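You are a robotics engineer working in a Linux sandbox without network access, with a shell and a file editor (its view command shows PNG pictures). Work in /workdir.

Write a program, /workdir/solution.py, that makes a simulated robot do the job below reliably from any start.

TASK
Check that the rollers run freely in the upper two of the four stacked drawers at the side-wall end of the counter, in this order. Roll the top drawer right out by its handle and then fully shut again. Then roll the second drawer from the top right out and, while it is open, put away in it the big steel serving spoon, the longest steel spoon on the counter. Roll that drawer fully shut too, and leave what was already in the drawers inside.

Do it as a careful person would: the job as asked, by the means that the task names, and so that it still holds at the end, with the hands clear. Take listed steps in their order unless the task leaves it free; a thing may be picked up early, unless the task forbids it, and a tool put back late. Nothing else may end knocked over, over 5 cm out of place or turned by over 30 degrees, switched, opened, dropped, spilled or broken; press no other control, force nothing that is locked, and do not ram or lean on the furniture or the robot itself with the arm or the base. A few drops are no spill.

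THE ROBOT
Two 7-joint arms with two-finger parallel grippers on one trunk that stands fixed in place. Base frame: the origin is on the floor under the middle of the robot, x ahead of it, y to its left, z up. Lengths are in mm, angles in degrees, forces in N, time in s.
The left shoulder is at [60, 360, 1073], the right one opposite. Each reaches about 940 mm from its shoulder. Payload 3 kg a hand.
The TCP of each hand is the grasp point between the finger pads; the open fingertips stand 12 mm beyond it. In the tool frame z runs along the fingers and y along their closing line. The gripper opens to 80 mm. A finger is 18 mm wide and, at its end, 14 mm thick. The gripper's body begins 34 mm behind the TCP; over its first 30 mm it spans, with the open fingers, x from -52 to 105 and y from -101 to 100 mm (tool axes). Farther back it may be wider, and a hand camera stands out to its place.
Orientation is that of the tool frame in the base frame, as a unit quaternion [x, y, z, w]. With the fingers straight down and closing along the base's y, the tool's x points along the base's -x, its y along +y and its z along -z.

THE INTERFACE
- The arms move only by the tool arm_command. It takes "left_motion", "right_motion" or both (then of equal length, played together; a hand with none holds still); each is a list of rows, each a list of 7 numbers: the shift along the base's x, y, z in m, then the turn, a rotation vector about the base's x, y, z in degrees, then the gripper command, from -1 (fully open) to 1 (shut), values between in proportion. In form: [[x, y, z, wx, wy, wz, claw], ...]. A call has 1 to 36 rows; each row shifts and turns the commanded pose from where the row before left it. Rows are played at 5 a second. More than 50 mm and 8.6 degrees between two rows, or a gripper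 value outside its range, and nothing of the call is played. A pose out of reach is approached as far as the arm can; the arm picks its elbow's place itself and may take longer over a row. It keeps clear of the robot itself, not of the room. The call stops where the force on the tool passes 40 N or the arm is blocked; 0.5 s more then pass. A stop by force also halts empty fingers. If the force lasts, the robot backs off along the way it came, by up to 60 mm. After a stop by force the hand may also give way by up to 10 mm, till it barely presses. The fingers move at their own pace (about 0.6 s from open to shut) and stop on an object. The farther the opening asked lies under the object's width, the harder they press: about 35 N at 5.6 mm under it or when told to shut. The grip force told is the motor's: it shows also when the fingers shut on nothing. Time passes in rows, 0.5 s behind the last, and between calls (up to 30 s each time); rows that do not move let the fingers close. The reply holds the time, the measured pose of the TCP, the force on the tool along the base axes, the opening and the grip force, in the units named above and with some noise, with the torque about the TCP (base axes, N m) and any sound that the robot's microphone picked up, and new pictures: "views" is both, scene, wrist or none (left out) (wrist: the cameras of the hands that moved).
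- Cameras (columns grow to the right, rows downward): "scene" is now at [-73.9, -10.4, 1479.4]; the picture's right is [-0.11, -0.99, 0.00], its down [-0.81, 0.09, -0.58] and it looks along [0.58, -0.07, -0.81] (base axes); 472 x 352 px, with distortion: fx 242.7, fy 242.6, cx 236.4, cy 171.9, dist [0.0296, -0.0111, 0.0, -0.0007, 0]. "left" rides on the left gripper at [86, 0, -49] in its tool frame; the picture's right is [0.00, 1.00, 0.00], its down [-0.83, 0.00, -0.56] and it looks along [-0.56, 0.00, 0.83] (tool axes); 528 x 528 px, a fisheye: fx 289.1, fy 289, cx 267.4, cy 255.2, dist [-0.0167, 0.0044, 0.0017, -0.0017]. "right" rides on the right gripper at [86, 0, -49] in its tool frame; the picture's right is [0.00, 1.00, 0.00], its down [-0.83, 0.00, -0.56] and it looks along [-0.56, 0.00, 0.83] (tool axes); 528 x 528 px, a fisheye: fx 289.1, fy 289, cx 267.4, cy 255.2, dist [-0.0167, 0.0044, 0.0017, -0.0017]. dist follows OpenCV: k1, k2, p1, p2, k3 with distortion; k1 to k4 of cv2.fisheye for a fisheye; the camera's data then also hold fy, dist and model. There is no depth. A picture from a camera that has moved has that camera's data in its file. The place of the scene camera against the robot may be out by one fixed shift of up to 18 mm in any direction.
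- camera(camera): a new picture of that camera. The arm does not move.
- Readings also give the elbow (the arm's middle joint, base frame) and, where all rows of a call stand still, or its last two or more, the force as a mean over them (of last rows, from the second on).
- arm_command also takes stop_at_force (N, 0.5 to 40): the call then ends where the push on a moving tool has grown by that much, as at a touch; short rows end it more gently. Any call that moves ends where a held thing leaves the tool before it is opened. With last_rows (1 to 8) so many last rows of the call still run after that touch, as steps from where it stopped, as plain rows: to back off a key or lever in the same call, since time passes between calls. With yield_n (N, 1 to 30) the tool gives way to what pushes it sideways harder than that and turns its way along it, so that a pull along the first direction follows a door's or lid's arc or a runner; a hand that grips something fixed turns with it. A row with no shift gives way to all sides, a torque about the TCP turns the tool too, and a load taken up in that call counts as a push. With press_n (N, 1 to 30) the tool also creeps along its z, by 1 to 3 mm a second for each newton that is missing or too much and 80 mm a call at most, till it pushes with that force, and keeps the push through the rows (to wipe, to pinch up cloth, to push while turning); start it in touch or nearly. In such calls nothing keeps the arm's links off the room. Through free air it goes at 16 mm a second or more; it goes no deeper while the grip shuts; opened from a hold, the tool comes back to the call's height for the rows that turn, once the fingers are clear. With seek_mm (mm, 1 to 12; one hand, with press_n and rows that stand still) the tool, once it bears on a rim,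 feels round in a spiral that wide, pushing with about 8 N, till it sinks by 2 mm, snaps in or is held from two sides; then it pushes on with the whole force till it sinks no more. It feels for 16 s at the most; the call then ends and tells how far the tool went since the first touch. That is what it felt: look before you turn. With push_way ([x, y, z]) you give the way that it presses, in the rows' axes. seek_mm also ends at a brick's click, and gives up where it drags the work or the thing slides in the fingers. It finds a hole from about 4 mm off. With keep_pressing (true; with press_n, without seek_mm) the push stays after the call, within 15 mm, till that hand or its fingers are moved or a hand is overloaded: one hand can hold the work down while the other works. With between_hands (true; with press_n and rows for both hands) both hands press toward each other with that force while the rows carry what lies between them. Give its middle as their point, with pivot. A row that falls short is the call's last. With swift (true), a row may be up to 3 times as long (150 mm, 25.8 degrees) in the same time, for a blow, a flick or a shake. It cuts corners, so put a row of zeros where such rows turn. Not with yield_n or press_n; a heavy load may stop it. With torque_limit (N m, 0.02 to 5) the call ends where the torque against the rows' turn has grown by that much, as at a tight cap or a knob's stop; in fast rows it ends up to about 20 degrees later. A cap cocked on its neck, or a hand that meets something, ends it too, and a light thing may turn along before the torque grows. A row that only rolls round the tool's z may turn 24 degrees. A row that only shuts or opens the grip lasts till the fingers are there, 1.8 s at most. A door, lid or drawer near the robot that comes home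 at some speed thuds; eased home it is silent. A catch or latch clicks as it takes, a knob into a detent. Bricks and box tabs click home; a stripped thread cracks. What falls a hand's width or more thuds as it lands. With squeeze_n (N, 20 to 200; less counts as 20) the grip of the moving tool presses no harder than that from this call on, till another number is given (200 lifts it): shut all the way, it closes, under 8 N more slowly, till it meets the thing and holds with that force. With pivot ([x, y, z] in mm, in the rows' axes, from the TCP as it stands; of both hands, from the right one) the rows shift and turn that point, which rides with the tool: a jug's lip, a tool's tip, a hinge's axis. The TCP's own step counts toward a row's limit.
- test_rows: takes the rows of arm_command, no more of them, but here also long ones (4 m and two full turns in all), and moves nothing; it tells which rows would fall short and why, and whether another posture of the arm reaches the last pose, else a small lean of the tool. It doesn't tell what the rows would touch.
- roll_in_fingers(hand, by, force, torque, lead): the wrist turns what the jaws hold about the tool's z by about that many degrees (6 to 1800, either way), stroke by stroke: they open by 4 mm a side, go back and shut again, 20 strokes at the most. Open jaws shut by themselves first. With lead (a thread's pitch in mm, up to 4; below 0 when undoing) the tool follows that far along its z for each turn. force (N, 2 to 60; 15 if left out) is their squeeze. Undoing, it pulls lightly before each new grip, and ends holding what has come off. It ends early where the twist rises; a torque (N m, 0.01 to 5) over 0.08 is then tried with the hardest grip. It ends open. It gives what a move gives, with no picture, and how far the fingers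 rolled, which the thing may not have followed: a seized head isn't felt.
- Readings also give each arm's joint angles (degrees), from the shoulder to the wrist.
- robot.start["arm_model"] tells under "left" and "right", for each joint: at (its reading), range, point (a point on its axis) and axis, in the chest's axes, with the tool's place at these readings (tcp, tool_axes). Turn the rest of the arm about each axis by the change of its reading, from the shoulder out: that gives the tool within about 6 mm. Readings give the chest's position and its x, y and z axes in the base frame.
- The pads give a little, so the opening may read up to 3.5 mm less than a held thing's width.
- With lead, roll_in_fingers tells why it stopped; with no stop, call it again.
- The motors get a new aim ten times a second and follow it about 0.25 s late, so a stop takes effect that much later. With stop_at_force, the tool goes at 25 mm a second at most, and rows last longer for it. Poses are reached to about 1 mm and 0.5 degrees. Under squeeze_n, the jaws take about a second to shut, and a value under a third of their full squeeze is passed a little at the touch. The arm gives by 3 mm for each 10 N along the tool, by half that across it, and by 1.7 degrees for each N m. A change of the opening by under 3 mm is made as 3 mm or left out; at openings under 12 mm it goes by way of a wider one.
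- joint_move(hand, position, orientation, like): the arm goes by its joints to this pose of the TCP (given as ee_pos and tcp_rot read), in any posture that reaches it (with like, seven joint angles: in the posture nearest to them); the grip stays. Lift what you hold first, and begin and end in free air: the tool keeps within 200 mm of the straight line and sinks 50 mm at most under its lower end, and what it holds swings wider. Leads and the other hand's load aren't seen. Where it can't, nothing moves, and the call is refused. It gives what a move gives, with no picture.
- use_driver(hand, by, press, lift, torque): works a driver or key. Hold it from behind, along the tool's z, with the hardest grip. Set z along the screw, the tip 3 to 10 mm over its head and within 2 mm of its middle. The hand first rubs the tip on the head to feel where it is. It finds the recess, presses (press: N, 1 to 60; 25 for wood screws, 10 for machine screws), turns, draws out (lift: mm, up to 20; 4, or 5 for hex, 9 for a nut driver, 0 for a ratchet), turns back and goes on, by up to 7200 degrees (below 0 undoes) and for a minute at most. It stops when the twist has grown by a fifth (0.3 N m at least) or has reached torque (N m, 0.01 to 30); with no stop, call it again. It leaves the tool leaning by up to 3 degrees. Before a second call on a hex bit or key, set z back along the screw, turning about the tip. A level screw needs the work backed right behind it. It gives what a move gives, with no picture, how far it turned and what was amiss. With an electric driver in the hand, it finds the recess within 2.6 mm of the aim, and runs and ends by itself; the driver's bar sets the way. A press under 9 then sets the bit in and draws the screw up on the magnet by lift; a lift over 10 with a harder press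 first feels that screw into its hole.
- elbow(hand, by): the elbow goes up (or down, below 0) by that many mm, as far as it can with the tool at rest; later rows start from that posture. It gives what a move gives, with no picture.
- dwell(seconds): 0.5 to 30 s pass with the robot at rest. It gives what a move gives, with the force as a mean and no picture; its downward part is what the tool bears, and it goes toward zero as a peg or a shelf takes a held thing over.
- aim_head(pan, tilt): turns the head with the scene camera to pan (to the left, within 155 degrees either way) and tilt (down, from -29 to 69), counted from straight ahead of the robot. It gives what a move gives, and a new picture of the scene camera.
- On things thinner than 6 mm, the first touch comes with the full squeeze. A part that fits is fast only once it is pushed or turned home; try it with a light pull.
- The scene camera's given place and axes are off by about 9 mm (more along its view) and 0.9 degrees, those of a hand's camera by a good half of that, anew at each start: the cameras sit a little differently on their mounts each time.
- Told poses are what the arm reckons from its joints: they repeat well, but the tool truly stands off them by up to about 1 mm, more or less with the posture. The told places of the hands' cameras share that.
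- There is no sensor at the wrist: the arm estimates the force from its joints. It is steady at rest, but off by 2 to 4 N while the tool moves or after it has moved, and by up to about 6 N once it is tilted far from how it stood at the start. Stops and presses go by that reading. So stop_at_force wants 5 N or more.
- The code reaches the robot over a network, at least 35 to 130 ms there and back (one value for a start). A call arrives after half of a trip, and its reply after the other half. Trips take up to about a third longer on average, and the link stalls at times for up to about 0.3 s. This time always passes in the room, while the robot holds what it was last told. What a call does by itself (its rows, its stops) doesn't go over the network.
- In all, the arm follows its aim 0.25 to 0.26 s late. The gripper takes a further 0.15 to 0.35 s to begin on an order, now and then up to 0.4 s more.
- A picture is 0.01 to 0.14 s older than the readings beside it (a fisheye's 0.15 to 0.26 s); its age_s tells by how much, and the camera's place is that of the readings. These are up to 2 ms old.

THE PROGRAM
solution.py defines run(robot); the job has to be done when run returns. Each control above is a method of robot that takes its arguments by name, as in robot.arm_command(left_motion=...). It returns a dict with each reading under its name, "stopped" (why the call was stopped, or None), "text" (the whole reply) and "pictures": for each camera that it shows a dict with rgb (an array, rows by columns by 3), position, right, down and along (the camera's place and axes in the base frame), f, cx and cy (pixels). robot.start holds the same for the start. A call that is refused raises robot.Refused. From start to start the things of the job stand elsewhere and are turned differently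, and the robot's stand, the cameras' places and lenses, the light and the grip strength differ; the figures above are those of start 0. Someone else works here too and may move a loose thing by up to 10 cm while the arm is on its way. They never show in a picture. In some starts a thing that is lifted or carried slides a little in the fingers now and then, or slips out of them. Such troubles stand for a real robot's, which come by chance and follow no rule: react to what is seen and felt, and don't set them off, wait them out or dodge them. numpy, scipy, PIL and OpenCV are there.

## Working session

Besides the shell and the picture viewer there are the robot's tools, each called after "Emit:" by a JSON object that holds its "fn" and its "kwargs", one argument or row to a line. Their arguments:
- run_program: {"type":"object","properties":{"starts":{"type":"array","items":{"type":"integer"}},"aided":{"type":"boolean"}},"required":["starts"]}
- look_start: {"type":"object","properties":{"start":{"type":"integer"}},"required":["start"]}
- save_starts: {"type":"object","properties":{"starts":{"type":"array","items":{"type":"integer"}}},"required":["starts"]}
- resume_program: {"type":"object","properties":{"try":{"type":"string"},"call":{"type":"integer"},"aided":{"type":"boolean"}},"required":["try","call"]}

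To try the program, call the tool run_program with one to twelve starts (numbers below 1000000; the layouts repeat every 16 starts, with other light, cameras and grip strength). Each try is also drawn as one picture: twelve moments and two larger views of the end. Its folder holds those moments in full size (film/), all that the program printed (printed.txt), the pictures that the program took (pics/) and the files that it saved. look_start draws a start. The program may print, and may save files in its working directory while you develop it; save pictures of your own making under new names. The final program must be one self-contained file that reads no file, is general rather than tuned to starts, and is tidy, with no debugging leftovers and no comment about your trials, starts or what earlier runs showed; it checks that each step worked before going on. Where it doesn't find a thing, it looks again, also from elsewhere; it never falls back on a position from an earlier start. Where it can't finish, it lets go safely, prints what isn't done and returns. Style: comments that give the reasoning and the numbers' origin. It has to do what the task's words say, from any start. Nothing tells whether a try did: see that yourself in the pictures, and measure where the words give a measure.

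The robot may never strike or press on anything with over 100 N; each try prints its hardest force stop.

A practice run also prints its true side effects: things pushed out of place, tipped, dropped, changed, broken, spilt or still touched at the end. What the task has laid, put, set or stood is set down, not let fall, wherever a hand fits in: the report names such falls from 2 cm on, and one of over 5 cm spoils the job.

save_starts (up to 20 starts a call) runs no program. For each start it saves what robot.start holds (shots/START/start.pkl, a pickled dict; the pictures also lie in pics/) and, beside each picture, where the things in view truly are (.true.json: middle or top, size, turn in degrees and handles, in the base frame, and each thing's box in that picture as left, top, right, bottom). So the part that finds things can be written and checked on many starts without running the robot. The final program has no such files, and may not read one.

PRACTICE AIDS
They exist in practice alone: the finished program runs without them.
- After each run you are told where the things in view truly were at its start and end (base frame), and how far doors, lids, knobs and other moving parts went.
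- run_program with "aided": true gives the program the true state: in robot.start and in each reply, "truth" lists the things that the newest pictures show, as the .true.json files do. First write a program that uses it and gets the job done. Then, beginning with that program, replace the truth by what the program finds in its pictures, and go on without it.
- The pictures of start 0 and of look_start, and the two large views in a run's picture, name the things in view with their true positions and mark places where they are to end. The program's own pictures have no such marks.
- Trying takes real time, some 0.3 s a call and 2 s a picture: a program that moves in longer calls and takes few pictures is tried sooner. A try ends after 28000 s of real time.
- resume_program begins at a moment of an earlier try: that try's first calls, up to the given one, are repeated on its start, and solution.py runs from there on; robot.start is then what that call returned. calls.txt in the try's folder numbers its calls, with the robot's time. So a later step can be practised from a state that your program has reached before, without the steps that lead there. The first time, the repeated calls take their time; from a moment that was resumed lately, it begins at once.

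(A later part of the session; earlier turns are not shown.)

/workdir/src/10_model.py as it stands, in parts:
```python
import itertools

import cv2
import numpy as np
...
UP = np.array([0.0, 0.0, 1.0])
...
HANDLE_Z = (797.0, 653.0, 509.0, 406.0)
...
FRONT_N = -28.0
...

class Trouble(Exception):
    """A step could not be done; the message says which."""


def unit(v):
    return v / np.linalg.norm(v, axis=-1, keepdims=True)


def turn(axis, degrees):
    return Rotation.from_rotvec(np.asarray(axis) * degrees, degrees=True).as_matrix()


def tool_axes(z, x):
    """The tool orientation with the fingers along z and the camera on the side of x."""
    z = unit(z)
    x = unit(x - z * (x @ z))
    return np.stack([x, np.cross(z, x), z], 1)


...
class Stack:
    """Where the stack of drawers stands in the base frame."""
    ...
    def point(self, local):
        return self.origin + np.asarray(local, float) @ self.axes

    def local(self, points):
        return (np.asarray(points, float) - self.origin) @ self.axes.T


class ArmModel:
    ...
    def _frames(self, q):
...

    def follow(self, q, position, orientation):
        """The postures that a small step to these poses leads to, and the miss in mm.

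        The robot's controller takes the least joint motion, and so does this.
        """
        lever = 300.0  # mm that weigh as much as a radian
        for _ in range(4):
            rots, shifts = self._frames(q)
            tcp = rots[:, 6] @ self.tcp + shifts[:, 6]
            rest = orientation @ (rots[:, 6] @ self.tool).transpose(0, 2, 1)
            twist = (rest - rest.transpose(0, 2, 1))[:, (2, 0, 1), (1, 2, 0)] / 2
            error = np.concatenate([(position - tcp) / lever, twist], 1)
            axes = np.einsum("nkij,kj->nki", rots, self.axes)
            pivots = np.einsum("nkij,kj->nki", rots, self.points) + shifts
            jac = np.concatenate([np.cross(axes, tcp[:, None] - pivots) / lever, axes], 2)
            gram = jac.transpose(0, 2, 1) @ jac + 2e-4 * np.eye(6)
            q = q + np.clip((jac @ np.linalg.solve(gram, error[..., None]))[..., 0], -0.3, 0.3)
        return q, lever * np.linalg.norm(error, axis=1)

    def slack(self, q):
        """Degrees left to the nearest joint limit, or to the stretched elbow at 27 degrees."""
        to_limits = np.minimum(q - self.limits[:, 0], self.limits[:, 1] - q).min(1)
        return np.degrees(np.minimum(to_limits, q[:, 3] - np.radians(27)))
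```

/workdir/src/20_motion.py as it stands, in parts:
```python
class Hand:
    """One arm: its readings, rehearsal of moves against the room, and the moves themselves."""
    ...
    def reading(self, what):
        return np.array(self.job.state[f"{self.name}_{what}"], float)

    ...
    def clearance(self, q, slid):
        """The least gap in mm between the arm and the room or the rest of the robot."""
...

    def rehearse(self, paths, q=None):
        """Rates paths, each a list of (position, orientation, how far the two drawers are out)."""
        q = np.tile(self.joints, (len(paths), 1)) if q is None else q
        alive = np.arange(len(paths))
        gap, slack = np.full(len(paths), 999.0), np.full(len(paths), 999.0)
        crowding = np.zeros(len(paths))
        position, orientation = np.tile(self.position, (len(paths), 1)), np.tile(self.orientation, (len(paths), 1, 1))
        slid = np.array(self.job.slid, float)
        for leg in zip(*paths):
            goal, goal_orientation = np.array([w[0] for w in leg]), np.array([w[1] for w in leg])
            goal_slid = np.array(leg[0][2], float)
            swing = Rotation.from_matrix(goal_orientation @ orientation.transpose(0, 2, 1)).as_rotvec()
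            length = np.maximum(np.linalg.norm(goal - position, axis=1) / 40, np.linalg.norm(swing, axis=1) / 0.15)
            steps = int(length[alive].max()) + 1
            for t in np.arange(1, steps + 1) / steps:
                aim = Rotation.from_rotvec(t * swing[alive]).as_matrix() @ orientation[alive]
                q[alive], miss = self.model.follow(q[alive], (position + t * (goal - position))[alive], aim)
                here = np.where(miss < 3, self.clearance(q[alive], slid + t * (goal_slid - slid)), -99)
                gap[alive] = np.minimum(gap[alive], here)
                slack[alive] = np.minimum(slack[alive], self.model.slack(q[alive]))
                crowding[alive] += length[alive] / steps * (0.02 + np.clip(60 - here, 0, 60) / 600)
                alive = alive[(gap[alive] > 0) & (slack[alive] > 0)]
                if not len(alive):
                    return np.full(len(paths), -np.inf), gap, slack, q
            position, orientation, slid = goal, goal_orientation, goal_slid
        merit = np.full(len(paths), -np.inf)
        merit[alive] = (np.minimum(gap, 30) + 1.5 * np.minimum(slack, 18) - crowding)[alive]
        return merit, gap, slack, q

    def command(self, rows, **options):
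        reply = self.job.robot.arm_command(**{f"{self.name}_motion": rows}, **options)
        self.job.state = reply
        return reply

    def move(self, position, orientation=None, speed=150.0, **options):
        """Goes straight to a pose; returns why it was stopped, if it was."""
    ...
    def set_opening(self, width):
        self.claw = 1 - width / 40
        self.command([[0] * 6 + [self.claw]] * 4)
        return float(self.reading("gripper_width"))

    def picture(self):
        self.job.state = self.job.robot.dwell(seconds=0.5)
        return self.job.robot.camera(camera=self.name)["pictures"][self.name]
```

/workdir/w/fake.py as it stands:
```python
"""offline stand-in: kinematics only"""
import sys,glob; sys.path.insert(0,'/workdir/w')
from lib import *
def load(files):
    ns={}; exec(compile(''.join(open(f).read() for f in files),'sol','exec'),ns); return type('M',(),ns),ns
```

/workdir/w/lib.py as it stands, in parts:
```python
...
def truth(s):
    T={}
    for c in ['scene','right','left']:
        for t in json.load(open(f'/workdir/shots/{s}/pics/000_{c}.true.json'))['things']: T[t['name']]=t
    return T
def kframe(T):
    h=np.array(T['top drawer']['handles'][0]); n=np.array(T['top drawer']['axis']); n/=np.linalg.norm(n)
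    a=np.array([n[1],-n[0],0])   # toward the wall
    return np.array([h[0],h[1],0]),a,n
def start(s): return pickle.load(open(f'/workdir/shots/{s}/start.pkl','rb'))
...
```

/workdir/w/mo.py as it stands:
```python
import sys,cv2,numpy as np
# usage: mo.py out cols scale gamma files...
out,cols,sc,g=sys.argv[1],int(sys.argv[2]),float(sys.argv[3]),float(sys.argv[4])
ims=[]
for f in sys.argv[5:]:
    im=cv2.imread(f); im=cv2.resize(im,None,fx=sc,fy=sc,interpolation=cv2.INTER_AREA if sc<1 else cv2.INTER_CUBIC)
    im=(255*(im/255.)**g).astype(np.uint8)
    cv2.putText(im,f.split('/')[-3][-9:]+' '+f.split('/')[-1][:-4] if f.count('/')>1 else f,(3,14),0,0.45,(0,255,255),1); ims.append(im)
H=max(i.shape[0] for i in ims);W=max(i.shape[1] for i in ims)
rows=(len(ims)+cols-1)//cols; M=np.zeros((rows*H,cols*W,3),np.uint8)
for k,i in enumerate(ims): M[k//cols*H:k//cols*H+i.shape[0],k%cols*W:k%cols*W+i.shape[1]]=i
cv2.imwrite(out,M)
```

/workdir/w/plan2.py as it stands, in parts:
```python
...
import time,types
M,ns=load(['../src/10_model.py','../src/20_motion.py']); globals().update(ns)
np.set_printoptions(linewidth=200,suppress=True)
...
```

```bash
cd /workdir; python3 - <<'E'
s=open('src/10_model.py').read()
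a=s.index("    def follow("); b=s.index("    def slack(")
s=s[:a]+'''    def follow(self, q, position, orientation, rise):
        """The postures that a small step to these poses leads to, and the miss in mm.

        The robot's controller takes the least joint motion, and so does this. With a rise,
        the elbow is also swung up by that many mm in the way that leaves the tool at rest.
        """
        lever = 300.0  # mm that weigh as much as a radian
        lost = np.zeros(len(q), bool)
        for iteration in range(4):
            rots, shifts = self._frames(q)
            tcp = rots[:, 6] @ self.tcp + shifts[:, 6]
            rest = orientation @ (rots[:, 6] @ self.tool).transpose(0, 2, 1)
            twist = (rest - rest.transpose(0, 2, 1))[:, (2, 0, 1), (1, 2, 0)] / 2
            error = np.concatenate([(position - tcp) / lever, twist], 1)
            axes = np.einsum("nkij,kj->nki", rots, self.axes)
            pivots = np.einsum("nkij,kj->nki", rots, self.points) + shifts
            jac = np.concatenate([np.cross(axes, tcp[:, None] - pivots) / lever, axes], 2)
            gram = jac.transpose(0, 2, 1) @ jac + 2e-4 * np.eye(6)
            step = (jac @ np.linalg.solve(gram, error[..., None]))[..., 0]
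            if iteration == 0 and rise.any():
                idle = np.linalg.svd(jac)[0][..., 6]
                lift = (np.cross(axes, pivots[:, 3:4] - pivots)[..., 2] * idle)[:, :3].sum(1)
                lost = (np.abs(lift) < 30) & (rise != 0)  # at the top of its circle, down is ambiguous
                step += idle * (rise / np.where(np.abs(lift) < 30, np.inf, lift))[:, None]
            q = q + np.clip(step, -0.3, 0.3)
        return q, np.where(lost, np.inf, lever * np.linalg.norm(error, axis=1))

'''+s[b:]
s=s.replace("import itertools\n","import itertools\nfrom collections import namedtuple\n")
s=s.replace('''class Trouble(''','''# One leg of a path: the pose at its end, how far the two drawers are out by then (None: as
# they stand now) and how far the elbow is swung up on the way.
Leg = namedtuple("Leg", "position orientation slid rise", defaults=(None, 0.0))


class Trouble(''')
open('src/10_model.py','w').write(s)
s=open('src/20_motion.py').read()
a=s.index("    def rehearse("); b=s.index("    def command(")
s=s[:a]+'''    def rehearse(self, paths):
        """Rates paths of equally many legs from where the arm stands; -inf where one fails.

        A path is as good as its tightest place: gaps count up to 30 mm and joint slack up to
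        18 degrees. Length, and time spent near things, break the ties.
        """
        count = len(paths)
        q, alive = np.tile(self.joints, (count, 1)), np.arange(count)
        gap, slack, cost = np.full(count, np.inf), np.full(count, np.inf), np.zeros(count)
        position, orientation = np.tile(self.position, (count, 1)), np.tile(self.orientation, (count, 1, 1))
        slid = np.array(self.job.slid)
        for legs in zip(*paths):
            goal, goal_orientation, goal_slid, rise = (np.array(column) for column in zip(*legs))
            goal_slid = slid if goal_slid[0] is None else goal_slid[0]
            swing = Rotation.from_matrix(goal_orientation @ orientation.transpose(0, 2, 1)).as_rotvec()
            length = np.max([np.linalg.norm(goal - position, axis=1) / 35,
                             np.linalg.norm(swing, axis=1) / 0.15, np.abs(rise) / 15], 0)
            steps = int(length[alive].max()) + 1
            for t in np.arange(1, steps + 1) / steps:
                aim = Rotation.from_rotvec(t * swing[alive]).as_matrix() @ orientation[alive]
                q[alive], miss = self.model.follow(
                    q[alive], (position + t * (goal - position))[alive], aim, rise[alive] / steps)
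                here = np.where(miss < 3, self.clearance(q[alive], slid + t * (goal_slid - slid)), -1)
                gap[alive] = np.minimum(gap[alive], here)
                slack[alive] = np.minimum(slack[alive], self.model.slack(q[alive]))
                cost[alive] += length[alive] / steps * (0.05 + np.clip(60 - here, 0, 60) / 300)
                alive = alive[(gap[alive] > 0) & (slack[alive] > 0)]
                if not len(alive):
                    return np.full(count, -np.inf)
            position, orientation, slid = goal, goal_orientation, goal_slid
        merit = np.full(count, -np.inf)
        merit[alive] = (np.minimum(gap, 30) + 1.5 * np.minimum(slack, 18) - cost)[alive]
        self.dbg = (gap, slack, q)  #DEV
        return merit

    def vias(self, goal, count):
        """Poses by which to go to a goal: the halfway pose, then ever wider detours."""
        swing = Rotation.from_matrix(goal.orientation @ self.orientation.T).as_rotvec()
        angle, dice = np.linalg.norm(swing), self.job.dice
        for k in range(count):
            spread = min(k / 4, 1.0)
            # A wrist near its limit may have to roll the long way round.
            way = swing * (1 - 2 * np.pi / angle) if angle > 1.7 and k % 2 else swing
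            detour = self.job.stack.point(dice.uniform((-130, -40, -40), (80, 180, 160))) - self.job.stack.origin
            share = 0.5 + spread * dice.uniform(-0.5, 0.5)
            part = Rotation.from_rotvec(spread * dice.normal(0, 0.25, 3)) * Rotation.from_rotvec(way / 2)
            yield Leg(self.position + share * (goal.position - self.position) + spread * detour,
                      part.as_matrix() @ self.orientation)

    def plan(self, options, tries=8):
        """The best of options (penalty, legs), each tried by several ways to its first leg.

        Returns its merit, its index and its legs with the way there in front.
        """
        paths = [(i, [via, *legs]) for i, (_, legs) in enumerate(options) for via in self.vias(legs[0], tries)]
        merit = self.rehearse([legs for _, legs in paths]) - [options[i][0] for i, _ in paths]
        best = int(np.argmax(merit))
        if np.isfinite(merit[best]): self.job.log('plan', self.name, paths[best][0], 'merit %.0f gap %.0f slack %.0f' % (merit[best], self.dbg[0][best], self.dbg[1][best]), np.isfinite(merit).sum(), len(merit))  #DEV
        return merit[best], *paths[best]

    def travel(self, options, what, legs=1, speed=180.0):
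        """Goes by the best way through the first legs of the best option; returns its index."""
        for tries in (max(4, 120 // len(options)), max(16, 600 // len(options))):
            merit, index, path = self.plan(options, tries)
            if merit > 25:
                break
        if not np.isfinite(merit):
            raise Trouble(f"the {self.name} arm has no clear way to {what}")
        for leg in path[:legs + 1]:
            if leg.rise:
                self.job.state = self.job.robot.elbow(hand=self.name, by=float(leg.rise))
            elif stopped := self.move(leg.position, leg.orientation, speed):
                raise Trouble(f"the {self.name} arm was stopped on its way to {what}: {stopped}")
        self.job.log('at', what, self.job.stack.local(self.position).round(), np.degrees(self.joints).round(), 'miss %.1f' % np.linalg.norm(self.position - path[legs].position))  #DEV
        return index

'''+s[b:]
open('src/20_motion.py','w').write(s)
E
cat > src/dev_a.py <<'E'


class Job:
    def __init__(self, robot):
        self.robot, self.state, self.slid = robot, robot.start, [0.0, 0.0]
        self.dice = np.random.default_rng(0)
        self.hands = {name: Hand(self, name) for name in ("left", "right")}

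    def log(self, *a): print(self.state.get('time_s'), *a)

    def grips(self, drawer, travel):
        st, z = self.stack, HANDLE_Z[drawer]
        out = np.eye(2)[drawer] * travel
        options = []
        for pitch, yaw, along, side, rise in itertools.product((0, 8, 16), (-45, -30, -15, 0, 15, 30, 45), (-45, 0, 45), (1, -1), (-80, -40, 0, 40, 80)):
            if abs(yaw) > 15 and not (yaw * side < 0 < yaw * along):
                continue
            back = turn(st.a, pitch) @ turn(UP, -yaw) @ st.n
            R = tool_axes(-back, side * st.a)
            at = lambda n: st.point((along, n, z))
            options.append((abs(yaw) / 10 + abs(along) / 25 + abs(rise) / 40, [Leg(at(70), R), Leg(at(70), R, None, rise), Leg(at(0), R), Leg(at(travel), R, out), Leg(at(travel + 30), R, out), Leg(at(0), R, (0, 0))]))
        return options

    def run(self):
        T = {t['name']: t for t in self.robot.start['truth']}
        h = np.array(T['top drawer']['handles'][0]); n = unit(np.array(T['top drawer']['axis']))
        st = self.stack = Stack(*(h + 6 * n)[:2], np.arctan2(n[1], n[0]))
        L, R = self.hands['left'], self.hands['right']
        cor = st.point((-285, FRONT_N, 0)); trav = min(475, (cor[0] - 170) / max(-st.n[0], 1e-6) + 15)
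        for roll in (-30, 30):
            R.travel([(abs(a + 60) / 20 + abs(z - 1000) / 20, [Leg(st.point((a, 110, z)), tool_axes(-UP, turn(UP, roll) @ st.n))]) for a in (-60, -120, -180) for z in (1000, 940)], 'look')
            R.picture()
        def spoon_view(a, n, roll):
            R.travel([(0, [Leg(st.point((a, n, 1130)), tool_axes(-UP + tilt * st.a, turn(UP, roll) @ st.n))]) for tilt in (0, 0.3)], 'spoon view')
            R.picture()
        spoon_view(-150, -130, 0)
        spoon_view(-250, -130, 80)
        m = {k: H.plan(self.grips(1, trav), 3)[0] for k, H in self.hands.items()}
        D = self.hands[max(m, key=m.get)]
        if D is L:
            D.travel([(0, [Leg(st.point((0, 150, 950)), tool_axes(-UP, st.n))])], 'look'); D.picture()
        for k in (0, 1):
            D.set_opening(40)
            o = self.grips(k, trav); i = D.travel(o, 'handle', 2); legs = o[i][1]; D.picture()
            D.move(legs[2].position, speed=80); w = D.set_opening(0)
            D.move(D.position + (trav - 40) * st.n, speed=120)
            s = D.move(D.position + 80 * st.n, speed=25, stop_at_force=15)
            self.slid[k] = st.local(D.position)[1]
            self.log('out', w, self.slid, s, D.reading('contact_force') @ st.axes.T)
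            if k == 1:
                if D is R:
                    D.set_opening(40); D.move(D.position + 30 * st.n); back = Leg(D.position, D.orientation); 
                    D.set_opening(80)
                for a, nn, z, roll in ((-60, 0.45, 900, 0), (0, 0.45, 850, 90), (0, 0.4, 850, -90)):
                    try:
                        R.travel([(abs(da) / 20, [Leg(st.point((a + da, nn * self.slid[1], z)), tool_axes(-UP, turn(UP, roll) @ st.n))]) for da in (0, -60, -120)], 'drawer view'); R.picture()
                    except Trouble as e: print(e)
                return
            D.move(D.position - (self.slid[k] - 20) * st.n, speed=120)
            s = D.move(D.position - 40 * st.n, speed=25, stop_at_force=15)
            self.slid[k] = 0.0
            self.log('in', st.local(D.position), s, self.state.get('heard'))
            D.set_opening(40); D.move(D.position + 70 * st.n)


def run(robot):
    Job(robot).run()
E
cat src/10_model.py src/20_motion.py src/dev_a.py > solution.py
cat >> w/fake.py <<'E'
from scipy.spatial.transform import Rotation as Rot
class Fake:
    def __init__(s,k,ns):
        s.start=start(k); s.start['truth']=list(truth(k).values()); s.st=dict(s.start); s.ns=ns
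        s.m={h:ns['ArmModel'](s.start['arm_model'][h],np.array(s.start['chest position'])) for h in('left','right')}
    def _set(s,h,q,p,R):
        s.st=dict(s.st); s.st.update({h+'_joint angles':np.degrees(q[0]),h+'_ee_pos':p,h+'_tcp_rot':Rot.from_matrix(R).as_quat()}); return s.st
    def _get(s,h): return np.radians(s.st[h+'_joint angles'])[None],np.array(s.st[h+'_ee_pos']),Rot.from_quat(s.st[h+'_tcp_rot']).as_matrix()
    def arm_command(s,left_motion=None,right_motion=None,**k):
        h='left' if left_motion else 'right'; q,p,R=s._get(h); rows=left_motion or right_motion
        if 'stop_at_force' in k: rows=rows[:len(rows)//2]
        for r in rows:
            p=p+np.array(r[:3])*1000; R=Rot.from_rotvec(r[3:6],degrees=True).as_matrix()@R
            q,e=s.m[h].follow(q,p[None],R[None],np.zeros(1))
        return s._set(h,q,p,R)
    def elbow(s,hand,by):
        q,p,R=s._get(hand)
        for i in range(8): q,e=s.m[hand].follow(q,p[None],R[None],np.array([by/8]))
        return s._set(hand,q,p,R)
    def dwell(s,**k): return s.st
    def camera(s,camera): return s.st
E
cat > w/dry.py <<'E'
from fake import *
M,ns=load(['../solution.py']); np.set_printoptions(linewidth=200,suppress=True)
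for k in map(int,sys.argv[1:]):
    print('==',k)
    try: ns['run'](Fake(k,ns))
    except ns['Trouble'] as e: print('TROUBLE',e)
E
cd w; time python3 dry.py 0 7 8 9 | cut -c1-170
```

```text
== 0
0.0 plan right 4 merit 43 gap 148 slack 13 114 120
0.0 at look [-180.  110. 1000.] [ 11.  -7.  23. 137.   4.  49. 106.] miss 0.0
0.0 plan right 0 merit 56 gap 148 slack 19 113 120
0.0 at look [ -60.  110. 1000.] [ 18.  13.  19. 113.  -5.  55.  55.] miss 0.0
0.0 plan right 0 merit 57 gap 149 slack 61 118 120
0.0 at spoon view [-150. -130. 1130.] [  5.   7.   7. 101.  -1.  72.  57.] miss 0.0
0.0 plan right 0 merit 57 gap 256 slack 56 120 120
0.0 at spoon view [-250. -130. 1130.] [  1.  -7.   4. 118.   1.  69. -30.] miss 0.0
0.0 plan left 317 merit 43 gap 25 slack 25 33 990
0.0 plan left 0 merit 56 gap 30 slack 38 112 120
0.0 at look [ -0. 150. 950.] [ 12.  14.  20. 120.  -7.  47. -10.] miss 0.0
0.0 plan left 98 merit 43 gap 26 slack 19 111 1320
0.0 at handle [ 45.  70. 797.] [ -8.  54.  27. 111. 124.  63. -88.] miss 0.0
0.0 out 80.0 [np.float64(452.5111993229578), 0.0] None [0. 0. 0.]
0.0 in [ 45.           2.22222222 797.        ] None None
0.0 plan left 317 merit 44 gap 25 slack 24 63 1320
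0.0 at handle [ 45.  70. 653.] [  0.  68.  21.  96. 123.  49. -83.] miss 0.0
0.0 out 80.0 [0.0, np.float64(452.511199322958)] None [0. 0. 0.]
0.0 plan right 0 merit 56 gap 121 slack 22 119 120
0.0 at drawer view [-60. 204. 900.] [ 25.  22.  20. 118. -11.  42.  98.] miss 0.0
0.0 plan right 0 merit 56 gap 114 slack 26 116 120
0.0 at drawer view [  0. 204. 850.] [ 16.  39.  32. 103. -28.  46.  17.] miss 0.0
0.0 plan right 0 merit 56 gap 91 slack 44 60 120
0.0 at drawer view [  0. 181. 850.] [  -6.   55.   58.  100.  -55.   58. -151.] miss 0.0
== 7
0.0 plan right 2 merit 53 gap 112 slack 20 58 120
0.0 at look [-120.  110. 1000.] [-43. -20.  32. 148.  14.  50.  99.] miss 0.0
0.0 plan right 0 merit 57 gap 110 slack 23 110 120
0.0 at look [ -60.  110. 1000.] [-37.  -8.  28. 138.   5.  49.  47.] miss 0.0
0.0 plan right 0 merit 57 gap 118 slack 36 117 120
0.0 at spoon view [-150. -130. 1130.] [-53. -12.  12. 123.   3.  69.  48.] miss 0.0
0.0 plan right 0 merit 57 gap 225 slack 39 120 120
0.0 at spoon view [-250. -130. 1130.] [-46. -24.  -2. 135.  -1.  69. -38.] miss 0.0
0.0 plan right 236 merit 21 gap 16 slack 10 9 990
0.0 plan right 157 merit 47 gap 28 slack 17 252 1320
0.0 at handle [-45.  70. 797.] [-28.  52.  39. 121. -98. 110.  74.] miss 0.0
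0.0 out 80.1 [np.float64(472.6470588235294), 0.0] None [0. 0. 0.]
0.0 in [-45.           2.22222222 797.        ] None None
0.0 plan right 227 merit 35 gap 20 slack 17 30 1320
0.0 at handle [-45.  70. 653.] [  -8.   59.   11.  124. -123.   85.  -86.] miss 0.0
0.0 out 80.1 [0.0, np.float64(472.6470588235294)] None [0. 0. 0.]
0.0 plan right 1 merit 17 gap 8 slack 10 2 120
0.0 plan right 1 merit 4 gap 4 slack 5 1 600
0.0 at drawer view [-120.  213.  900.] [-15.  -5.  19. 154.   4.  31.  91.] miss 0.0
0.0 plan right 0 merit 56 gap 99 slack 21 99 120
0.0 at drawer view [  0. 213. 850.] [-20.  20.  22. 131. -14.  31.  12.] miss 0.0
0.0 plan right 0 merit 56 gap 79 slack 43 53 120
0.0 at drawer view [  0. 189. 850.] [ -54.   30.   52.  129.  -40.   38. -153.] miss 0.0
== 8
0.0 plan right 0 merit 54 gap 132 slack 17 114 120
0.0 at look [ -60.  110. 1000.] [ 34.  34.  -7.  80.   4.  66. 102.] miss 0.0
0.0 plan right 0 merit 57 gap 132 slack 20 106 120
0.0 at look [ -60.  110. 1000.] [27. 34.  3. 80. -2. 66. 45.] miss 0.0
0.0 plan right 0 merit 57 gap 146 slack 24 104 120
0.0 at spoon view [-150. -130. 1130.] [12. 40. -6. 51.  4. 89. 53.] miss 0.0
0.0 plan right 0 merit 57 gap 256 slack 27 102 120
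0.0 at spoon view [-250. -130. 1130.] [  2.  19.   3.  85.  -1.  77. -30.] miss 0.0
0.0 plan left 157 merit 29 gap 28 slack 5 11 990
0.0 plan left 0 merit 57 gap 85 slack 61 117 120
0.0 at look [  0. 150. 950.] [ 16.  35.  11.  88.  -7.  59. -16.] miss 0.0
0.0 plan left 169 merit 45 gap 28 slack 16 98 1320
0.0 at handle [ -0.  70. 797.] [ -3.  63.  32.  87. 141.  39. -93.] miss 0.0
0.0 out 80.1 [np.float64(472.64705882353024), 0.0] None [0. 0. 0.]
0.0 in [ -0.           2.22222222 797.        ] None None
0.0 plan left 157 merit 26 gap 28 slack 3 13 1320
0.0 at handle [-45.  70. 653.] [  4.  82.  28.  74. 140.  46. -97.] miss 0.0
0.0 out 80.1 [0.0, np.float64(472.6470588235302)] None [0. 0. 0.]
0.0 plan right 0 merit 56 gap 124 slack 36 119 120
0.0 at drawer view [-60. 213. 900.] [36. 37.  2. 91. -2. 52. 84.] miss 0.0
0.0 plan right 0 merit 56 gap 123 slack 40 116 120
0.0 at drawer view [  0. 213. 850.] [ 27.  54.  17.  70. -16.  58.   1.] miss 0.0
0.0 plan right 0 merit 56 gap 99 slack 36 51 120
0.0 at drawer view [ -0. 189. 850.] [  10.   63.   44.   67.  -43.   65. -171.] miss 0.0
== 9
0.0 plan right 2 merit 54 gap 148 slack 18 116 120
0.0 at look [-120.  110. 1000.] [  4. -15.  29. 144.   9.  49. 101.] miss 0.0
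0.0 plan right 0 merit 57 gap 97 slack 21 112 120
0.0 at look [ -60.  110. 1000.] [  8.  -4.  26. 134.   2.  50.  48.] miss 0.0
0.0 plan right 0 merit 57 gap 105 slack 40 116 120
0.0 at spoon view [-150. -130. 1130.] [ -6.  -7.  11. 118.   1.  69.  49.] miss 0.0
0.0 plan right 0 merit 57 gap 236 slack 43 120 120
0.0 at spoon view [-250. -130. 1130.] [ -2. -20.  -1. 131.  -0.  69. -38.] miss 0.0
0.0 plan left 317 merit 39 gap 19 slack 20 18 990
0.0 plan left 0 merit 57 gap 91 slack 39 118 120
0.0 at look [ -0. 150. 950.] [ 24.  12.  17. 123.  -5.  46.  -1.] miss 0.0
0.0 plan left 322 merit 26 gap 13 slack 14 17 1320
0.0 at handle [ 45.  70. 797.] [  6.  45.  22. 114. 117.  51. -69.] miss 0.0
0.0 out 79.9 [np.float64(352.10203639446814), 0.0] None [0. 0. 0.]
0.0 in [ 45.           2.22222222 797.        ] None None
0.0 plan left 317 merit 23 gap 4 slack 24 3 5280
0.0 at handle [ 45.  70. 653.] [ 13.  65.  16. 103. 139.  55. -89.] miss 0.0
0.0 out 79.9 [0.0, np.float64(352.10203639446814)] None [0. 0. 0.]
0.0 plan right 0 merit 56 gap 102 slack 29 114 120
0.0 at drawer view [-60. 158. 900.] [  6.   8.  33. 139.  -8.  35.  91.] miss 0.0
0.0 plan right 0 merit 56 gap 68 slack 32 118 120
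0.0 at drawer view [ -0. 158. 850.] [ -0.  28.  40. 126. -30.  36.  16.] miss 0.0
0.0 plan right 0 merit 56 gap 51 slack 28 60 120
0.0 at drawer view [ -0. 141. 850.] [ -25.   47.   65.  122.  -58.   51. -149.] miss 0.0
real	1m6.918s
user	1m4.135s
sys	0m2.790s
```

```bash
cd /workdir/w; cat > plan5.py <<'E'
from fake import *
M,ns=load(['../solution.py']); globals().update(ns); np.set_printoptions(linewidth=200,suppress=True)
rng=np.random.default_rng(0)
for k,hand in ((9,'left'),(8,'left'),(7,'right'),(0,'left')):
    job=Job(Fake(k,ns)); o,a,n=kframe(truth(k)); st=job.stack=Stack(*(o+6*n)[:2],np.arctan2(n[1],n[0])); H=job.hands[hand]
    other=job.hands['right' if hand=='left' else 'left']
    if hand=='left': other.move(st.point((-250,-130,1130)))
    cor = st.point((-285, FRONT_N, 0)); trav = min(475, (cor[0] - 170) / max(-st.n[0], 1e-6) + 15)
    res=[]
    O=[o for o in job.grips(1,trav) if o[1][1].rise==0]; Mm=24
    P=np.array([o[1][2].position for o in O]).repeat(Mm,0); R=np.array([o[1][2].orientation for o in O]).repeat(Mm,0)
    from kin import Arm
    A=Arm(job.robot.start['arm_model'][hand]); q,e=A.ik(A.q0+rng.normal(size=(len(P),7))*[.7,.4,.7,.4,1,.5,1.2],P,R); q0=q.copy()
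    g=np.where(e<2,999.,-99); sl=np.full(len(q),99.)
    for s in np.linspace(0,trav,15):
        q,e=H.model.follow(q,P+s*n,R,np.zeros(1)); g=np.minimum(g,np.where(e<3,H.clearance(q,(0,s)),-99)); sl=np.minimum(sl,H.model.slack(q))
    m=np.minimum(g,30)+1.5*np.minimum(sl,18); seen=set()
    for i in np.argsort(-m):
        if i//Mm in seen: continue
        seen.add(i//Mm); b=-R[i][:,2]@st.axes.T
        print(k,'pitch %.0f yaw %.0f along %.0f side %.0f'%(np.degrees(np.arctan2(b[2],b[1])),np.degrees(np.arcsin(b[0])),st.local(P[i])[0],R[i][:,0]@st.a),g[i].round(),sl[i].round(),np.degrees(q0[i]).round(),np.degrees(q[i]).round())
        if len(seen)>4:break
E
python3 plan5.py
```

```text
9 pitch 16 yaw 15 along 45 side -1 25.0 20.0 [ 28.  69.   5.  89. 144.  53. -76.] [  13.   57.   -5.  145.  131.   91. -100.]
9 pitch 16 yaw 15 along 45 side 1 25.0 17.0 [ 25.  69.   8.  88. 142.  51. 102.] [  9.  57.  -2. 144. 129.  89.  79.]
9 pitch 8 yaw 15 along 45 side 1 23.0 18.0 [ 27.  71.   5.  89. 146.  63. 100.] [ 14.  62.  -7. 142. 129. 103.  77.]
9 pitch 0 yaw 30 along 45 side -1 21.0 22.0 [ 25.  77.   2.  81. 128.  74. -74.] [  12.   67.  -10.  133.  109.  105. -105.]
9 pitch 8 yaw 15 along 45 side -1 22.0 17.0 [ 29.  71.   3.  89. 147.  63. -80.] [  16.   63.   -8.  142.  130.  104. -102.]
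8 pitch 8 yaw 0 along -45 side -1 28.0 8.0 [ 29.  91.   1.  45. 155.  40. -74.] [  8.  62. -12. 141. 135. 106. -98.]
8 pitch 16 yaw 0 along -45 side -1 27.0 8.0 [ 32.  91.  -2.  41. 152.  29. -66.] [  9.  57. -11. 143. 137.  95. -96.]
8 pitch 16 yaw 0 along -45 side 1 27.0 5.0 [ 32.  91.  -3.  41. 153.  30. 114.] [ 11.  57. -12. 144. 138.  96.  85.]
8 pitch 0 yaw 0 along -45 side -1 28.0 4.0 [ 24.  95.   9.  42. 151.  48. -79.] [  -3.   67.   -7.  136.  126.  109. -104.]
8 pitch 0 yaw 0 along -45 side 1 28.0 4.0 [ 24.  95.  10.  42. 150.  48. 101.] [ -4.  67.  -7. 136. 125. 108.  75.]
7 pitch 16 yaw -15 along -45 side -1 25.0 19.0 [  -2.   59.   -1.  116. -107.   72.   89.] [ 32.  80.  23.  70. -75. 105.  73.]
7 pitch 16 yaw -15 along -45 side 1 25.0 21.0 [   6.   59.   -8.  116. -102.   67.  -89.] [  37.   78.   16.   71.  -69.  101. -108.]
7 pitch 8 yaw -15 along -45 side 1 25.0 16.0 [ 28.  69. -26. 113. -86.  58. -90.] [  52.   83.   -3.   63.  -54.  100. -117.]
7 pitch 8 yaw -15 along -45 side -1 26.0 15.0 [ 10.  64. -10. 113. -98.  73.  90.] [ 41.  84.  13.  62. -69. 108.  67.]
7 pitch 8 yaw -30 along -45 side 1 21.0 23.0 [  18.   65.  -17.  119. -112.   69.  -78.] [  44.   76.    9.   79.  -76.   98. -108.]
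0 pitch 8 yaw 15 along 45 side -1 25.0 25.0 [ 17.  74.   6.  81. 133.  60. -75.] [  -6.   64.  -15.  138.  104.  101. -104.]
0 pitch 16 yaw 15 along 45 side -1 25.0 26.0 [ 14.  73.  12.  81. 128.  48. -72.] [ -13.   57.   -8.  141.  103.   85. -102.]
0 pitch 8 yaw 30 along 45 side -1 21.0 21.0 [ 23.  78.  -5.  74. 122.  71. -60.] [  5.  67. -23. 131.  96. 106. -99.]
0 pitch 16 yaw 30 along 45 side -1 20.0 21.0 [  6.  78.  20.  74.  98.  50. -57.] [-26.  56.   1. 135.  82.  73. -93.]
0 pitch 0 yaw 30 along 45 side -1 21.0 17.0 [ 19.  82.  -0.  70. 120.  75. -66.] [  -1.   70.  -20.  127.   92.  110. -104.]
```

```bash
cd /workdir; python3 - <<'E'
s=open('src/10_model.py').read()
a=s.index("                lost = (np.abs"); b=s.index("            q = q + np.clip(step")
s=s[:a]+'''                # Near the top of its circle the elbow gains little for much swing, and stops there.
                step += idle * np.clip(rise * lift / (lift ** 2 + 20.0 ** 2), -0.15, 0.15)[:, None]
'''+s[b:]
s=s.replace("        lost = np.zeros(len(q), bool)\n","").replace("np.where(lost, np.inf, lever * np.linalg.norm(error, axis=1))","lever * np.linalg.norm(error, axis=1)")
open('src/10_model.py','w').write(s)
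s=open('src/dev_a.py').read()
s=s.replace("(-80, -40, 0, 40, 80)","(0, 10, 25, 100)").replace("Leg(at(travel + 30), R, out), ","").replace("(-45, -30, -15, 0, 15, 30, 45)","(-30, -15, 0, 15, 30)").replace("abs(rise) / 40","2.0 * (rise > 0)")
s=s.replace("legs = o[i][1]; D.picture()","legs = o[i][1]; D.picture(); self.log('rise', legs[1].rise, D.rehearse([legs[2:]]), D.dbg[:2])")
open('src/dev_a.py','w').write(s)
E
cat src/10_model.py src/20_motion.py src/dev_a.py > solution.py; cd w;  time python3 dry.py 0 7 8 9 5 2| grep -E -B1 'handle|==|rise|TROUB' | grep -vE '^--|view'| cut -c1-170
```

```text
== 0
0.0 plan left 72 merit 44 gap 26 slack 20 114 960
0.0 at handle [ 45.  70. 797.] [-24.  64.  43. 110. 116.  50. -95.] miss 0.0
0.0 rise 0 [48.24525019] (array([25.72151234]), array([19.51849062]))
0.0 plan left 235 merit 41 gap 25 slack 23 142 960
0.0 at handle [ 45.  70. 653.] [ 24.  65.  -4.  99. 137.  64. -71.] miss 0.0
0.0 rise 100 [47.19757315] (array([24.76652936]), array([26.59851839]))
== 7
0.0 plan right 116 merit 49 gap 28 slack 19 362 960
0.0 at handle [ -0.  70. 797.] [ -13.   49.   23.  112.  -91.   99. -110.] miss 0.0
0.0 rise 0 [50.02041157] (array([27.50971255]), array([19.23518794]))
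0.0 plan right 166 merit 41 gap 25 slack 20 216 960
0.0 at handle [-45.  70. 653.] [  5.  59.   2. 116. -99.  75. -91.] miss 0.0
0.0 rise 25 [47.0049076] (array([24.76652935]), array([19.78658374]))
== 8
0.0 plan left 28 merit 47 gap 28 slack 19 99 960
0.0 at handle [-45.  70. 797.] [ -7.  67.  37.  92. 142.  50.  78.] miss 0.0
0.0 rise 0 [50.54095238] (array([28.]), array([19.39131009]))
0.0 plan left 112 merit 28 gap 28 slack 6 89 960
0.0 at handle [-45.  70. 653.] [ 27.  76.  -1.  77. 159.  56. -79.] miss 0.0
0.0 rise 0 [31.47320307] (array([27.50971395]), array([5.64568239]))
== 9
0.0 plan left 148 merit 37 gap 26 slack 13 152 960
0.0 at handle [ 45.  70. 797.] [  5.  46.  24. 119. 140.  58.  90.] miss 0.0
0.0 rise 0 [41.76764591] (array([25.74981831]), array([13.02889605]))
0.0 plan left 229 merit 43 gap 25 slack 19 106 960
0.0 at handle [ 45.  70. 653.] [ 18.  63.  11. 104. 142.  58.  94.] miss 0.0
0.0 rise 10 [48.36194319] (array([24.95688171]), array([19.01029094]))
== 5
0.0 plan left 49 merit 46 gap 28 slack 18 112 960
0.0 at handle [ 45.  70. 797.] [ -15.   75.   49.   91.  137.   43. -111.] miss 0.0
0.0 rise 10 [50.50834527] (array([28.]), array([17.96739773]))
0.0 plan left 131 merit 31 gap 28 slack 8 179 960
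0.0 at handle [ 45.  70. 653.] [ 27.  76.   0.  77. 159.  56. -81.] miss 0.0
0.0 rise 100 [30.89343826] (array([27.50971395]), array([5.25917516]))
== 2
0.0 plan left 75 merit 39 gap 26 slack 16 65 960
0.0 at handle [ 45.  70. 797.] [  9.  53.  17. 106. 136.  65. -85.] miss 0.0
0.0 rise 100 [45.7612644] (array([25.72151234]), array([16.35539117]))
0.0 plan left 152 merit 44 gap 25 slack 19 136 960
0.0 at handle [ 45.  70. 653.] [ 14.  72.  13.  90. 134.  60. -83.] miss 0.0
0.0 rise 0 [47.91619922] (array([25.42000954]), array([19.24719812]))
real	1m7.215s
user	1m5.735s
sys	0m1.644s
```

```bash
cd /workdir; sed -i "s/    def log(self, \*a): print(self.state.get('time_s'), \*a)/    def log(self, *a): print(self.state.get('time_s'), *a, file=open('log.txt', 'a'))/; s/except Trouble as e: print(e)/except Trouble as e: self.log(e)/" src/dev_a.py; cat src/10_model.py src/20_motion.py src/dev_a.py > solution.py
```

```text
(no output)
```

Emit:
{"fn": "run_program", "kwargs": {
  "starts": [0,1,2,5,7,8],
  "aided": true
}}

```text
start 0: the program ran to its end; ended at 100 s after 56 calls; force stops 0; side effects: drawers drawer3 is still touched; picture: runs/005_start0/film.png
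truly, at the start (base frame, mm): top drawer middle [841.0, -222.0, 779.0], slid to 0.0 (shut 0.0, open 475.0); second drawer middle [841.0, -222.0, 635.0], slid to 0.0 (shut 0.0, open 475.0); serving spoon middle [688.0, -243.0, 916.0], turned 62.0 degrees
truly, at the end (base frame, mm): top drawer middle [841.0, -222.0, 779.0], slid to 0.0 (shut 0.0, open 475.0); second drawer middle [524.0, 95.0, 635.0], slid to 448.2 (shut 0.0, open 475.0); serving spoon middle [688.0, -243.0, 916.0], turned 62.0 degrees; second drawer inside top [571.0, 48.0, 617.0], turned -135.0 degrees; potato masher middle [508.0, 55.0, 647.0], turned -45.0 degrees; slotted spoon middle [607.0, 126.0, 628.0], turned -44.0 degrees; rolling pin middle [444.0, -79.0, 644.0], turned -45.0 degrees; turner middle [684.0, 204.0, 626.0], turned -45.0 degrees
truly, parts that move: top drawer slides from 0 (shut) to 475 (open) mm: 0 at the start, 0 to 448.2 on the way, 0 at the end; second drawer slides from 0 (shut) to 475 (open) mm: 0 at the start, 0 to 448.3 on the way, 448.2 at the end; kitchen scale tare button slides from 0 (shut) to 2 (open) mm: -0 at the start, -0 to -0 on the way, -0 at the end; third drawer slides from 0 (shut) to 475 (open) mm: 0 at the start, 0 to 0 on the way, 0 at the end

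start 1: the program ran to its end; ended at 107 s after 56 calls; force stops 0; side effects: drawers drawer3 is still touched; picture: runs/005_start1/film.png
truly, at the start (base frame, mm): top drawer middle [983.0, -151.0, 779.0], slid to 0.0 (shut 0.0, open 475.0); second drawer middle [983.0, -151.0, 635.0], slid to 0.0 (shut 0.0, open 475.0); serving spoon middle [736.0, -107.0, 916.0], turned 50.0 degrees
truly, at the end (base frame, mm): top drawer middle [983.0, -151.0, 779.0], slid to 0.1 (shut 0.0, open 475.0); second drawer middle [647.0, 185.0, 635.0], slid to 475.0 (shut 0.0, open 475.0); serving spoon middle [736.0, -107.0, 916.0], turned 50.0 degrees; second drawer inside top [694.0, 138.0, 617.0], turned -135.0 degrees; potato masher middle [630.0, 145.0, 647.0], turned -45.0 degrees; rolling pin middle [566.0, 11.0, 644.0], turned -45.0 degrees; slotted spoon middle [729.0, 216.0, 628.0], turned -44.0 degrees; turner middle [807.0, 294.0, 626.0], turned -45.0 degrees
truly, parts that move: top drawer slides from 0 (shut) to 475 (open) mm: 0 at the start, 0 to 475 on the way, 0.1 at the end; second drawer slides from 0 (shut) to 475 (open) mm: 0 at the start, 0 to 475 on the way, 475 at the end; kitchen scale tare button slides from 0 (shut) to 2 (open) mm: -0 at the start, -0 to -0 on the way, -0 at the end; third drawer slides from 0 (shut) to 475 (open) mm: 0 at the start, 0 to 0 on the way, 0 at the end

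start 2: the program ran to its end; ended at 100 s after 56 calls; force stops 0; side effects: drawers drawer3 is still touched; picture: runs/005_start2/film.png
truly, at the start (base frame, mm): top drawer middle [841.0, -292.0, 779.0], slid to 0.0 (shut 0.0, open 475.0); second drawer middle [841.0, -292.0, 635.0], slid to 0.0 (shut 0.0, open 475.0); serving spoon middle [782.0, -293.0, 916.0], turned -122.0 degrees
truly, at the end (base frame, mm): top drawer middle [841.0, -292.0, 779.0], slid to 0.0 (shut 0.0, open 475.0); second drawer middle [524.0, 24.0, 635.0], slid to 448.1 (shut 0.0, open 475.0); serving spoon middle [782.0, -293.0, 916.0], turned -122.0 degrees; second drawer inside top [571.0, -22.0, 617.0], turned -135.0 degrees; potato masher middle [508.0, -15.0, 647.0], turned -45.0 degrees; slotted spoon middle [607.0, 55.0, 628.0], turned -44.0 degrees; rolling pin middle [444.0, -150.0, 644.0], turned -45.0 degrees; turner middle [684.0, 133.0, 626.0], turned -45.0 degrees
truly, parts that move: top drawer slides from 0 (shut) to 475 (open) mm: 0 at the start, 0 to 448.3 on the way, 0 at the end; second drawer slides from 0 (shut) to 475 (open) mm: 0 at the start, 0 to 448.3 on the way, 448.1 at the end; kitchen scale tare button slides from 0 (shut) to 2 (open) mm: -0 at the start, -0 to -0 on the way, -0 at the end; third drawer slides from 0 (shut) to 475 (open) mm: 0 at the start, 0 to 0 on the way, 0 at the end

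start 5: the program ran to its end; ended at 80 s after 48 calls; force stops 1, the hardest at 40 N; side effects: none; picture: runs/005_start5/film.png
truly, at the start (base frame, mm): top drawer middle [912.0, -292.0, 779.0], slid to 0.0 (shut 0.0, open 475.0); second drawer middle [912.0, -292.0, 635.0], slid to 0.0 (shut 0.0, open 475.0); serving spoon middle [737.0, -317.0, 916.0], turned 119.0 degrees
truly, at the end (base frame, mm): top drawer middle [912.0, -292.0, 779.0], slid to -0.0 (shut 0.0, open 475.0); second drawer middle [912.0, -292.0, 635.0], slid to 0.0 (shut 0.0, open 475.0); serving spoon middle [737.0, -317.0, 916.0], turned 119.0 degrees; third drawer middle [912.0, -292.0, 491.0], slid to 0.0 (shut 0.0, open 475.0)
truly, parts that move: top drawer slides from 0 (shut) to 475 (open) mm: 0 at the start, 0 to 475 on the way, -0 at the end; second drawer slides from 0 (shut) to 475 (open) mm: 0 at the start, 0 to 0 on the way, 0 at the end; kitchen scale tare button slides from 0 (shut) to 2 (open) mm: -0 at the start, -0 to -0 on the way, -0 at the end; third drawer slides from 0 (shut) to 475 (open) mm: 0 at the start, 0 to 0 on the way, 0 at the end

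start 7: the program ran to its end; ended at 100 s after 55 calls; force stops 0; side effects: none; picture: runs/005_start7/film.png
truly, at the start (base frame, mm): top drawer middle [588.0, -802.0, 779.0], slid to 0.0 (shut 0.0, open 475.0); second drawer middle [588.0, -802.0, 635.0], slid to 0.0 (shut 0.0, open 475.0); serving spoon middle [411.0, -648.0, 916.0], turned -26.0 degrees
truly, at the end (base frame, mm): top drawer middle [588.0, -802.0, 779.0], slid to 0.0 (shut 0.0, open 475.0); second drawer middle [588.0, -328.0, 635.0], slid to 473.5 (shut 0.0, open 475.0); serving spoon middle [374.0, -716.0, 916.0], turned -44.0 degrees; second drawer inside top [588.0, -395.0, 617.0], turned -180.0 degrees; potato masher middle [548.0, -344.0, 647.0], turned -90.0 degrees; slotted spoon middle [668.0, -364.0, 628.0], turned -89.0 degrees; rolling pin middle [408.0, -394.0, 644.0], turned -90.0 degrees; turner middle [778.0, -364.0, 626.0], turned -90.0 degrees
truly, parts that move: top drawer slides from 0 (shut) to 475 (open) mm: 0 at the start, 0 to 475 on the way, 0 at the end; second drawer slides from 0 (shut) to 475 (open) mm: 0 at the start, 0 to 475 on the way, 473.5 at the end; kitchen scale tare button slides from 0 (shut) to 2 (open) mm: -0 at the start, -0 to -0 on the way, -0 at the end; third drawer slides from 0 (shut) to 475 (open) mm: 0 at the start, 0 to 0 on the way, 0 at the end

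start 8: the program ran to its end; ended at 104 s after 56 calls; force stops 0; side effects: drawers drawer3 is still touched; picture: runs/005_start8/film.png
truly, at the start (base frame, mm): top drawer middle [983.0, -222.0, 779.0], slid to 0.0 (shut 0.0, open 475.0); second drawer middle [983.0, -222.0, 635.0], slid to 0.0 (shut 0.0, open 475.0); serving spoon middle [843.0, -223.0, 916.0], turned 107.0 degrees
truly, at the end (base frame, mm): top drawer middle [983.0, -222.0, 779.0], slid to 0.1 (shut 0.0, open 475.0); second drawer middle [647.0, 114.0, 635.0], slid to 474.9 (shut 0.0, open 475.0); second drawer inside top [694.0, 67.0, 617.0], turned -135.0 degrees; potato masher middle [630.0, 74.0, 647.0], turned -45.0 degrees; slotted spoon middle [729.0, 145.0, 628.0], turned -44.0 degrees; rolling pin middle [566.0, -60.0, 644.0], turned -45.0 degrees; turner middle [807.0, 223.0, 626.0], turned -45.0 degrees
truly, parts that move: top drawer slides from 0 (shut) to 475 (open) mm: 0 at the start, 0 to 475 on the way, 0.1 at the end; second drawer slides from 0 (shut) to 475 (open) mm: 0 at the start, 0 to 474.9 on the way, 474.9 at the end; kitchen scale tare button slides from 0 (shut) to 2 (open) mm: -0 at the start, -0 to -0 on the way, -0 at the end; third drawer slides from 0 (shut) to 475 (open) mm: 0 at the start, 0 to 0 on the way, 0 at the end
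```

```bash
cd /workdir; ls runs; for d in runs/00[5-9]* runs/01*; do echo $d; grep -E 'out|in \[|rise|Trou|way' $d/log.txt | sed 's/stopped in row.*tool got/STOP/; s/np.float64//g' | cut -c1-150; done
```

```text
002_start0
003_start1
004_start9
005_start0
005_start1
005_start2
005_start5
005_start7
005_start8
runs/005_start0
39.9 rise 0 [48.22831921] (array([25.72151234]), array([19.60915058]))
50.6 out 11.3 [(447.9625535217635), 0.0] STOP [-0.56568542  1.83847763 -4.        ]
57.1 in [ 4.48305699e+01 -2.01724394e-01  7.96600000e+02] STOP click
69.8 rise 25 [47.16778193] (array([24.76652936]), array([23.71932524]))
80.4 out 11.3 [0.0, (447.32615741869563)] STOP [-2.33345238  0.6363961   0.9       ]
runs/005_start1
43.1 rise 0 [50.00547194] (array([27.50971395]), array([22.88851435]))
54.3 out 11.3 [(475.8932713786321), 0.0] STOP [-3.53553391 -0.42426407  0.3       ]
61.0 in [-5.65685425e-01  9.29646456e-01  7.97500000e+02] STOP click
76.4 rise 0 [44.34202496] (array([26.71884995]), array([14.81839592]))
87.6 out 11.2 [0.0, (474.5497684943777)] STOP [-0.56568542  1.13137085  6.4       ]
runs/005_start2
40.1 rise 0 [41.51544725] (array([25.74981831]), array([13.48912235]))
50.3 out 11.2 [(448.31610691235676), 0.0] STOP [ 0.84852814 -2.12132034 -0.5       ]
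56.5 in [ 4.38406204e+01 -4.84567107e-01  7.98300000e+02] STOP click
71.7 rise 0 [45.42162632] (array([24.76652936]), array([16.83569648]))
82.0 out 11.6 [0.0, (447.25544674057693)] STOP [-0.21213203 -1.90918831  3.        ]
runs/005_start5
38.0 rise 10 [50.01586572] (array([28.]), array([17.64885695]))
48.9 out 11.1 [(475.18616459744555), 0.0] STOP [2.2627417  0.56568542 0.9       ]
55.2 in [4.45477272e+01 8.11183182e-02 7.97400000e+02] STOP click
67.0 rise 100 [32.92752421] (array([26.71884995]), array([7.19234079]))
75.0 out 11.5 [0.0, (120.64282451051068)] None [ 1.34350288  0.21213203 -0.2       ]
79.8 the right arm has no clear way to drawer view
79.8 the right arm has no clear way to drawer view
runs/005_start7
35.1 rise 0 [49.99546688] (array([27.50971254]), array([17.98351792]))
46.0 out 11.2 [(475.3), 0.0] STOP [1.6 0.6 0.5]
52.4 in [-1.300e+00 -2.000e-01  7.977e+02] STOP click
64.6 rise 25 [45.7148555] (array([24.95688168]), array([17.0210849]))
76.2 out 10.9 [0.0, (474.9)] STOP [ 0.8  0.7 -0.4]
runs/005_start8
41.1 rise 0 [50.55693637] (array([28.]), array([19.44093501]))
52.2 out 10.8 [(475.3275859536829), 0.0] STOP [ 1.69705627 -1.55563492  2.2       ]
58.7 in [-4.52548340e+01  6.46803743e-01  7.97000000e+02] STOP click
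73.5 rise 0 [33.5006529] (array([27.50971395]), array([6.9869381]))
84.4 out 10.8 [0.0, (474.9740325630896)] STOP [1.97989899e+00 1.96030461e-16 4.90000000e+00]
runs/01*grep: runs/01*/log.txt: No such file or directory
```

```bash
cd /workdir; tail -n 8 runs/005_start5/log.txt | cut -c1-200; tail -n 14 runs/005_start5/calls.txt; ls runs/005_start5/film runs/005_start5/pics | tr '\n' ' '; python3 w/mo.py w/o.png 3 0.8 0.7 $(ls runs/005_start5/film/*.png | tail -n 3)
```

```text
59.5 plan left 211 merit 30 gap 27 slack 8 193 960
66.0 at handle [ 46.  70. 654.] [ 19.  74.  12.  75. 152.  42. -86.] miss 1.7
67.0 rise 100 [32.92752421] (array([26.71884995]), array([7.19234079]))
75.0 out 11.5 [0.0, np.float64(120.64282451051068)] None [ 1.34350288  0.21213203 -0.2       ]
75.0 plan right 0 merit 56 gap 36 slack 51 119 120
78.7 at drawer view [-60.  54. 900.] [ 21.  28.   2. 106.  -1.  46.  68.] miss 0.7
79.8 the right arm has no clear way to drawer view
79.8 the right arm has no clear way to drawer view
35 59.5 s arm_command
36 63.5 s arm_command
37 64.5 s arm_command
38 66.0 s elbow
39 67.0 s dwell
40 67.1 s camera
41 68.9 s arm_command
42 70.0 s arm_command
43 71.0 s arm_command
44 75.0 s arm_command
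45 77.3 s arm_command
46 78.7 s arm_command
47 79.8 s dwell
48 79.8 s camera
runs/005_start5/film: 00_0s.png 01_6s.png 02_11s.png 03_24s.png 04_34s.png 05_40s.png 06_46s.png 07_53s.png 08_60s.png 09_71s.png 10_77s.png 11_80s.png  runs/005_start5/pics: 000_left.json 000_left.png 000_right.json 000_right.png 000_scene.json 000_scene.png 005_right.json 005_right.png 009_right.json 009_right.png 014_right.json 014_right.png 019_right.json 019_right.png 024_left.json 024_left.png 031_left.json 031_left.png 050_left.json 050_left.png 060_right.json 060_right.png 
```

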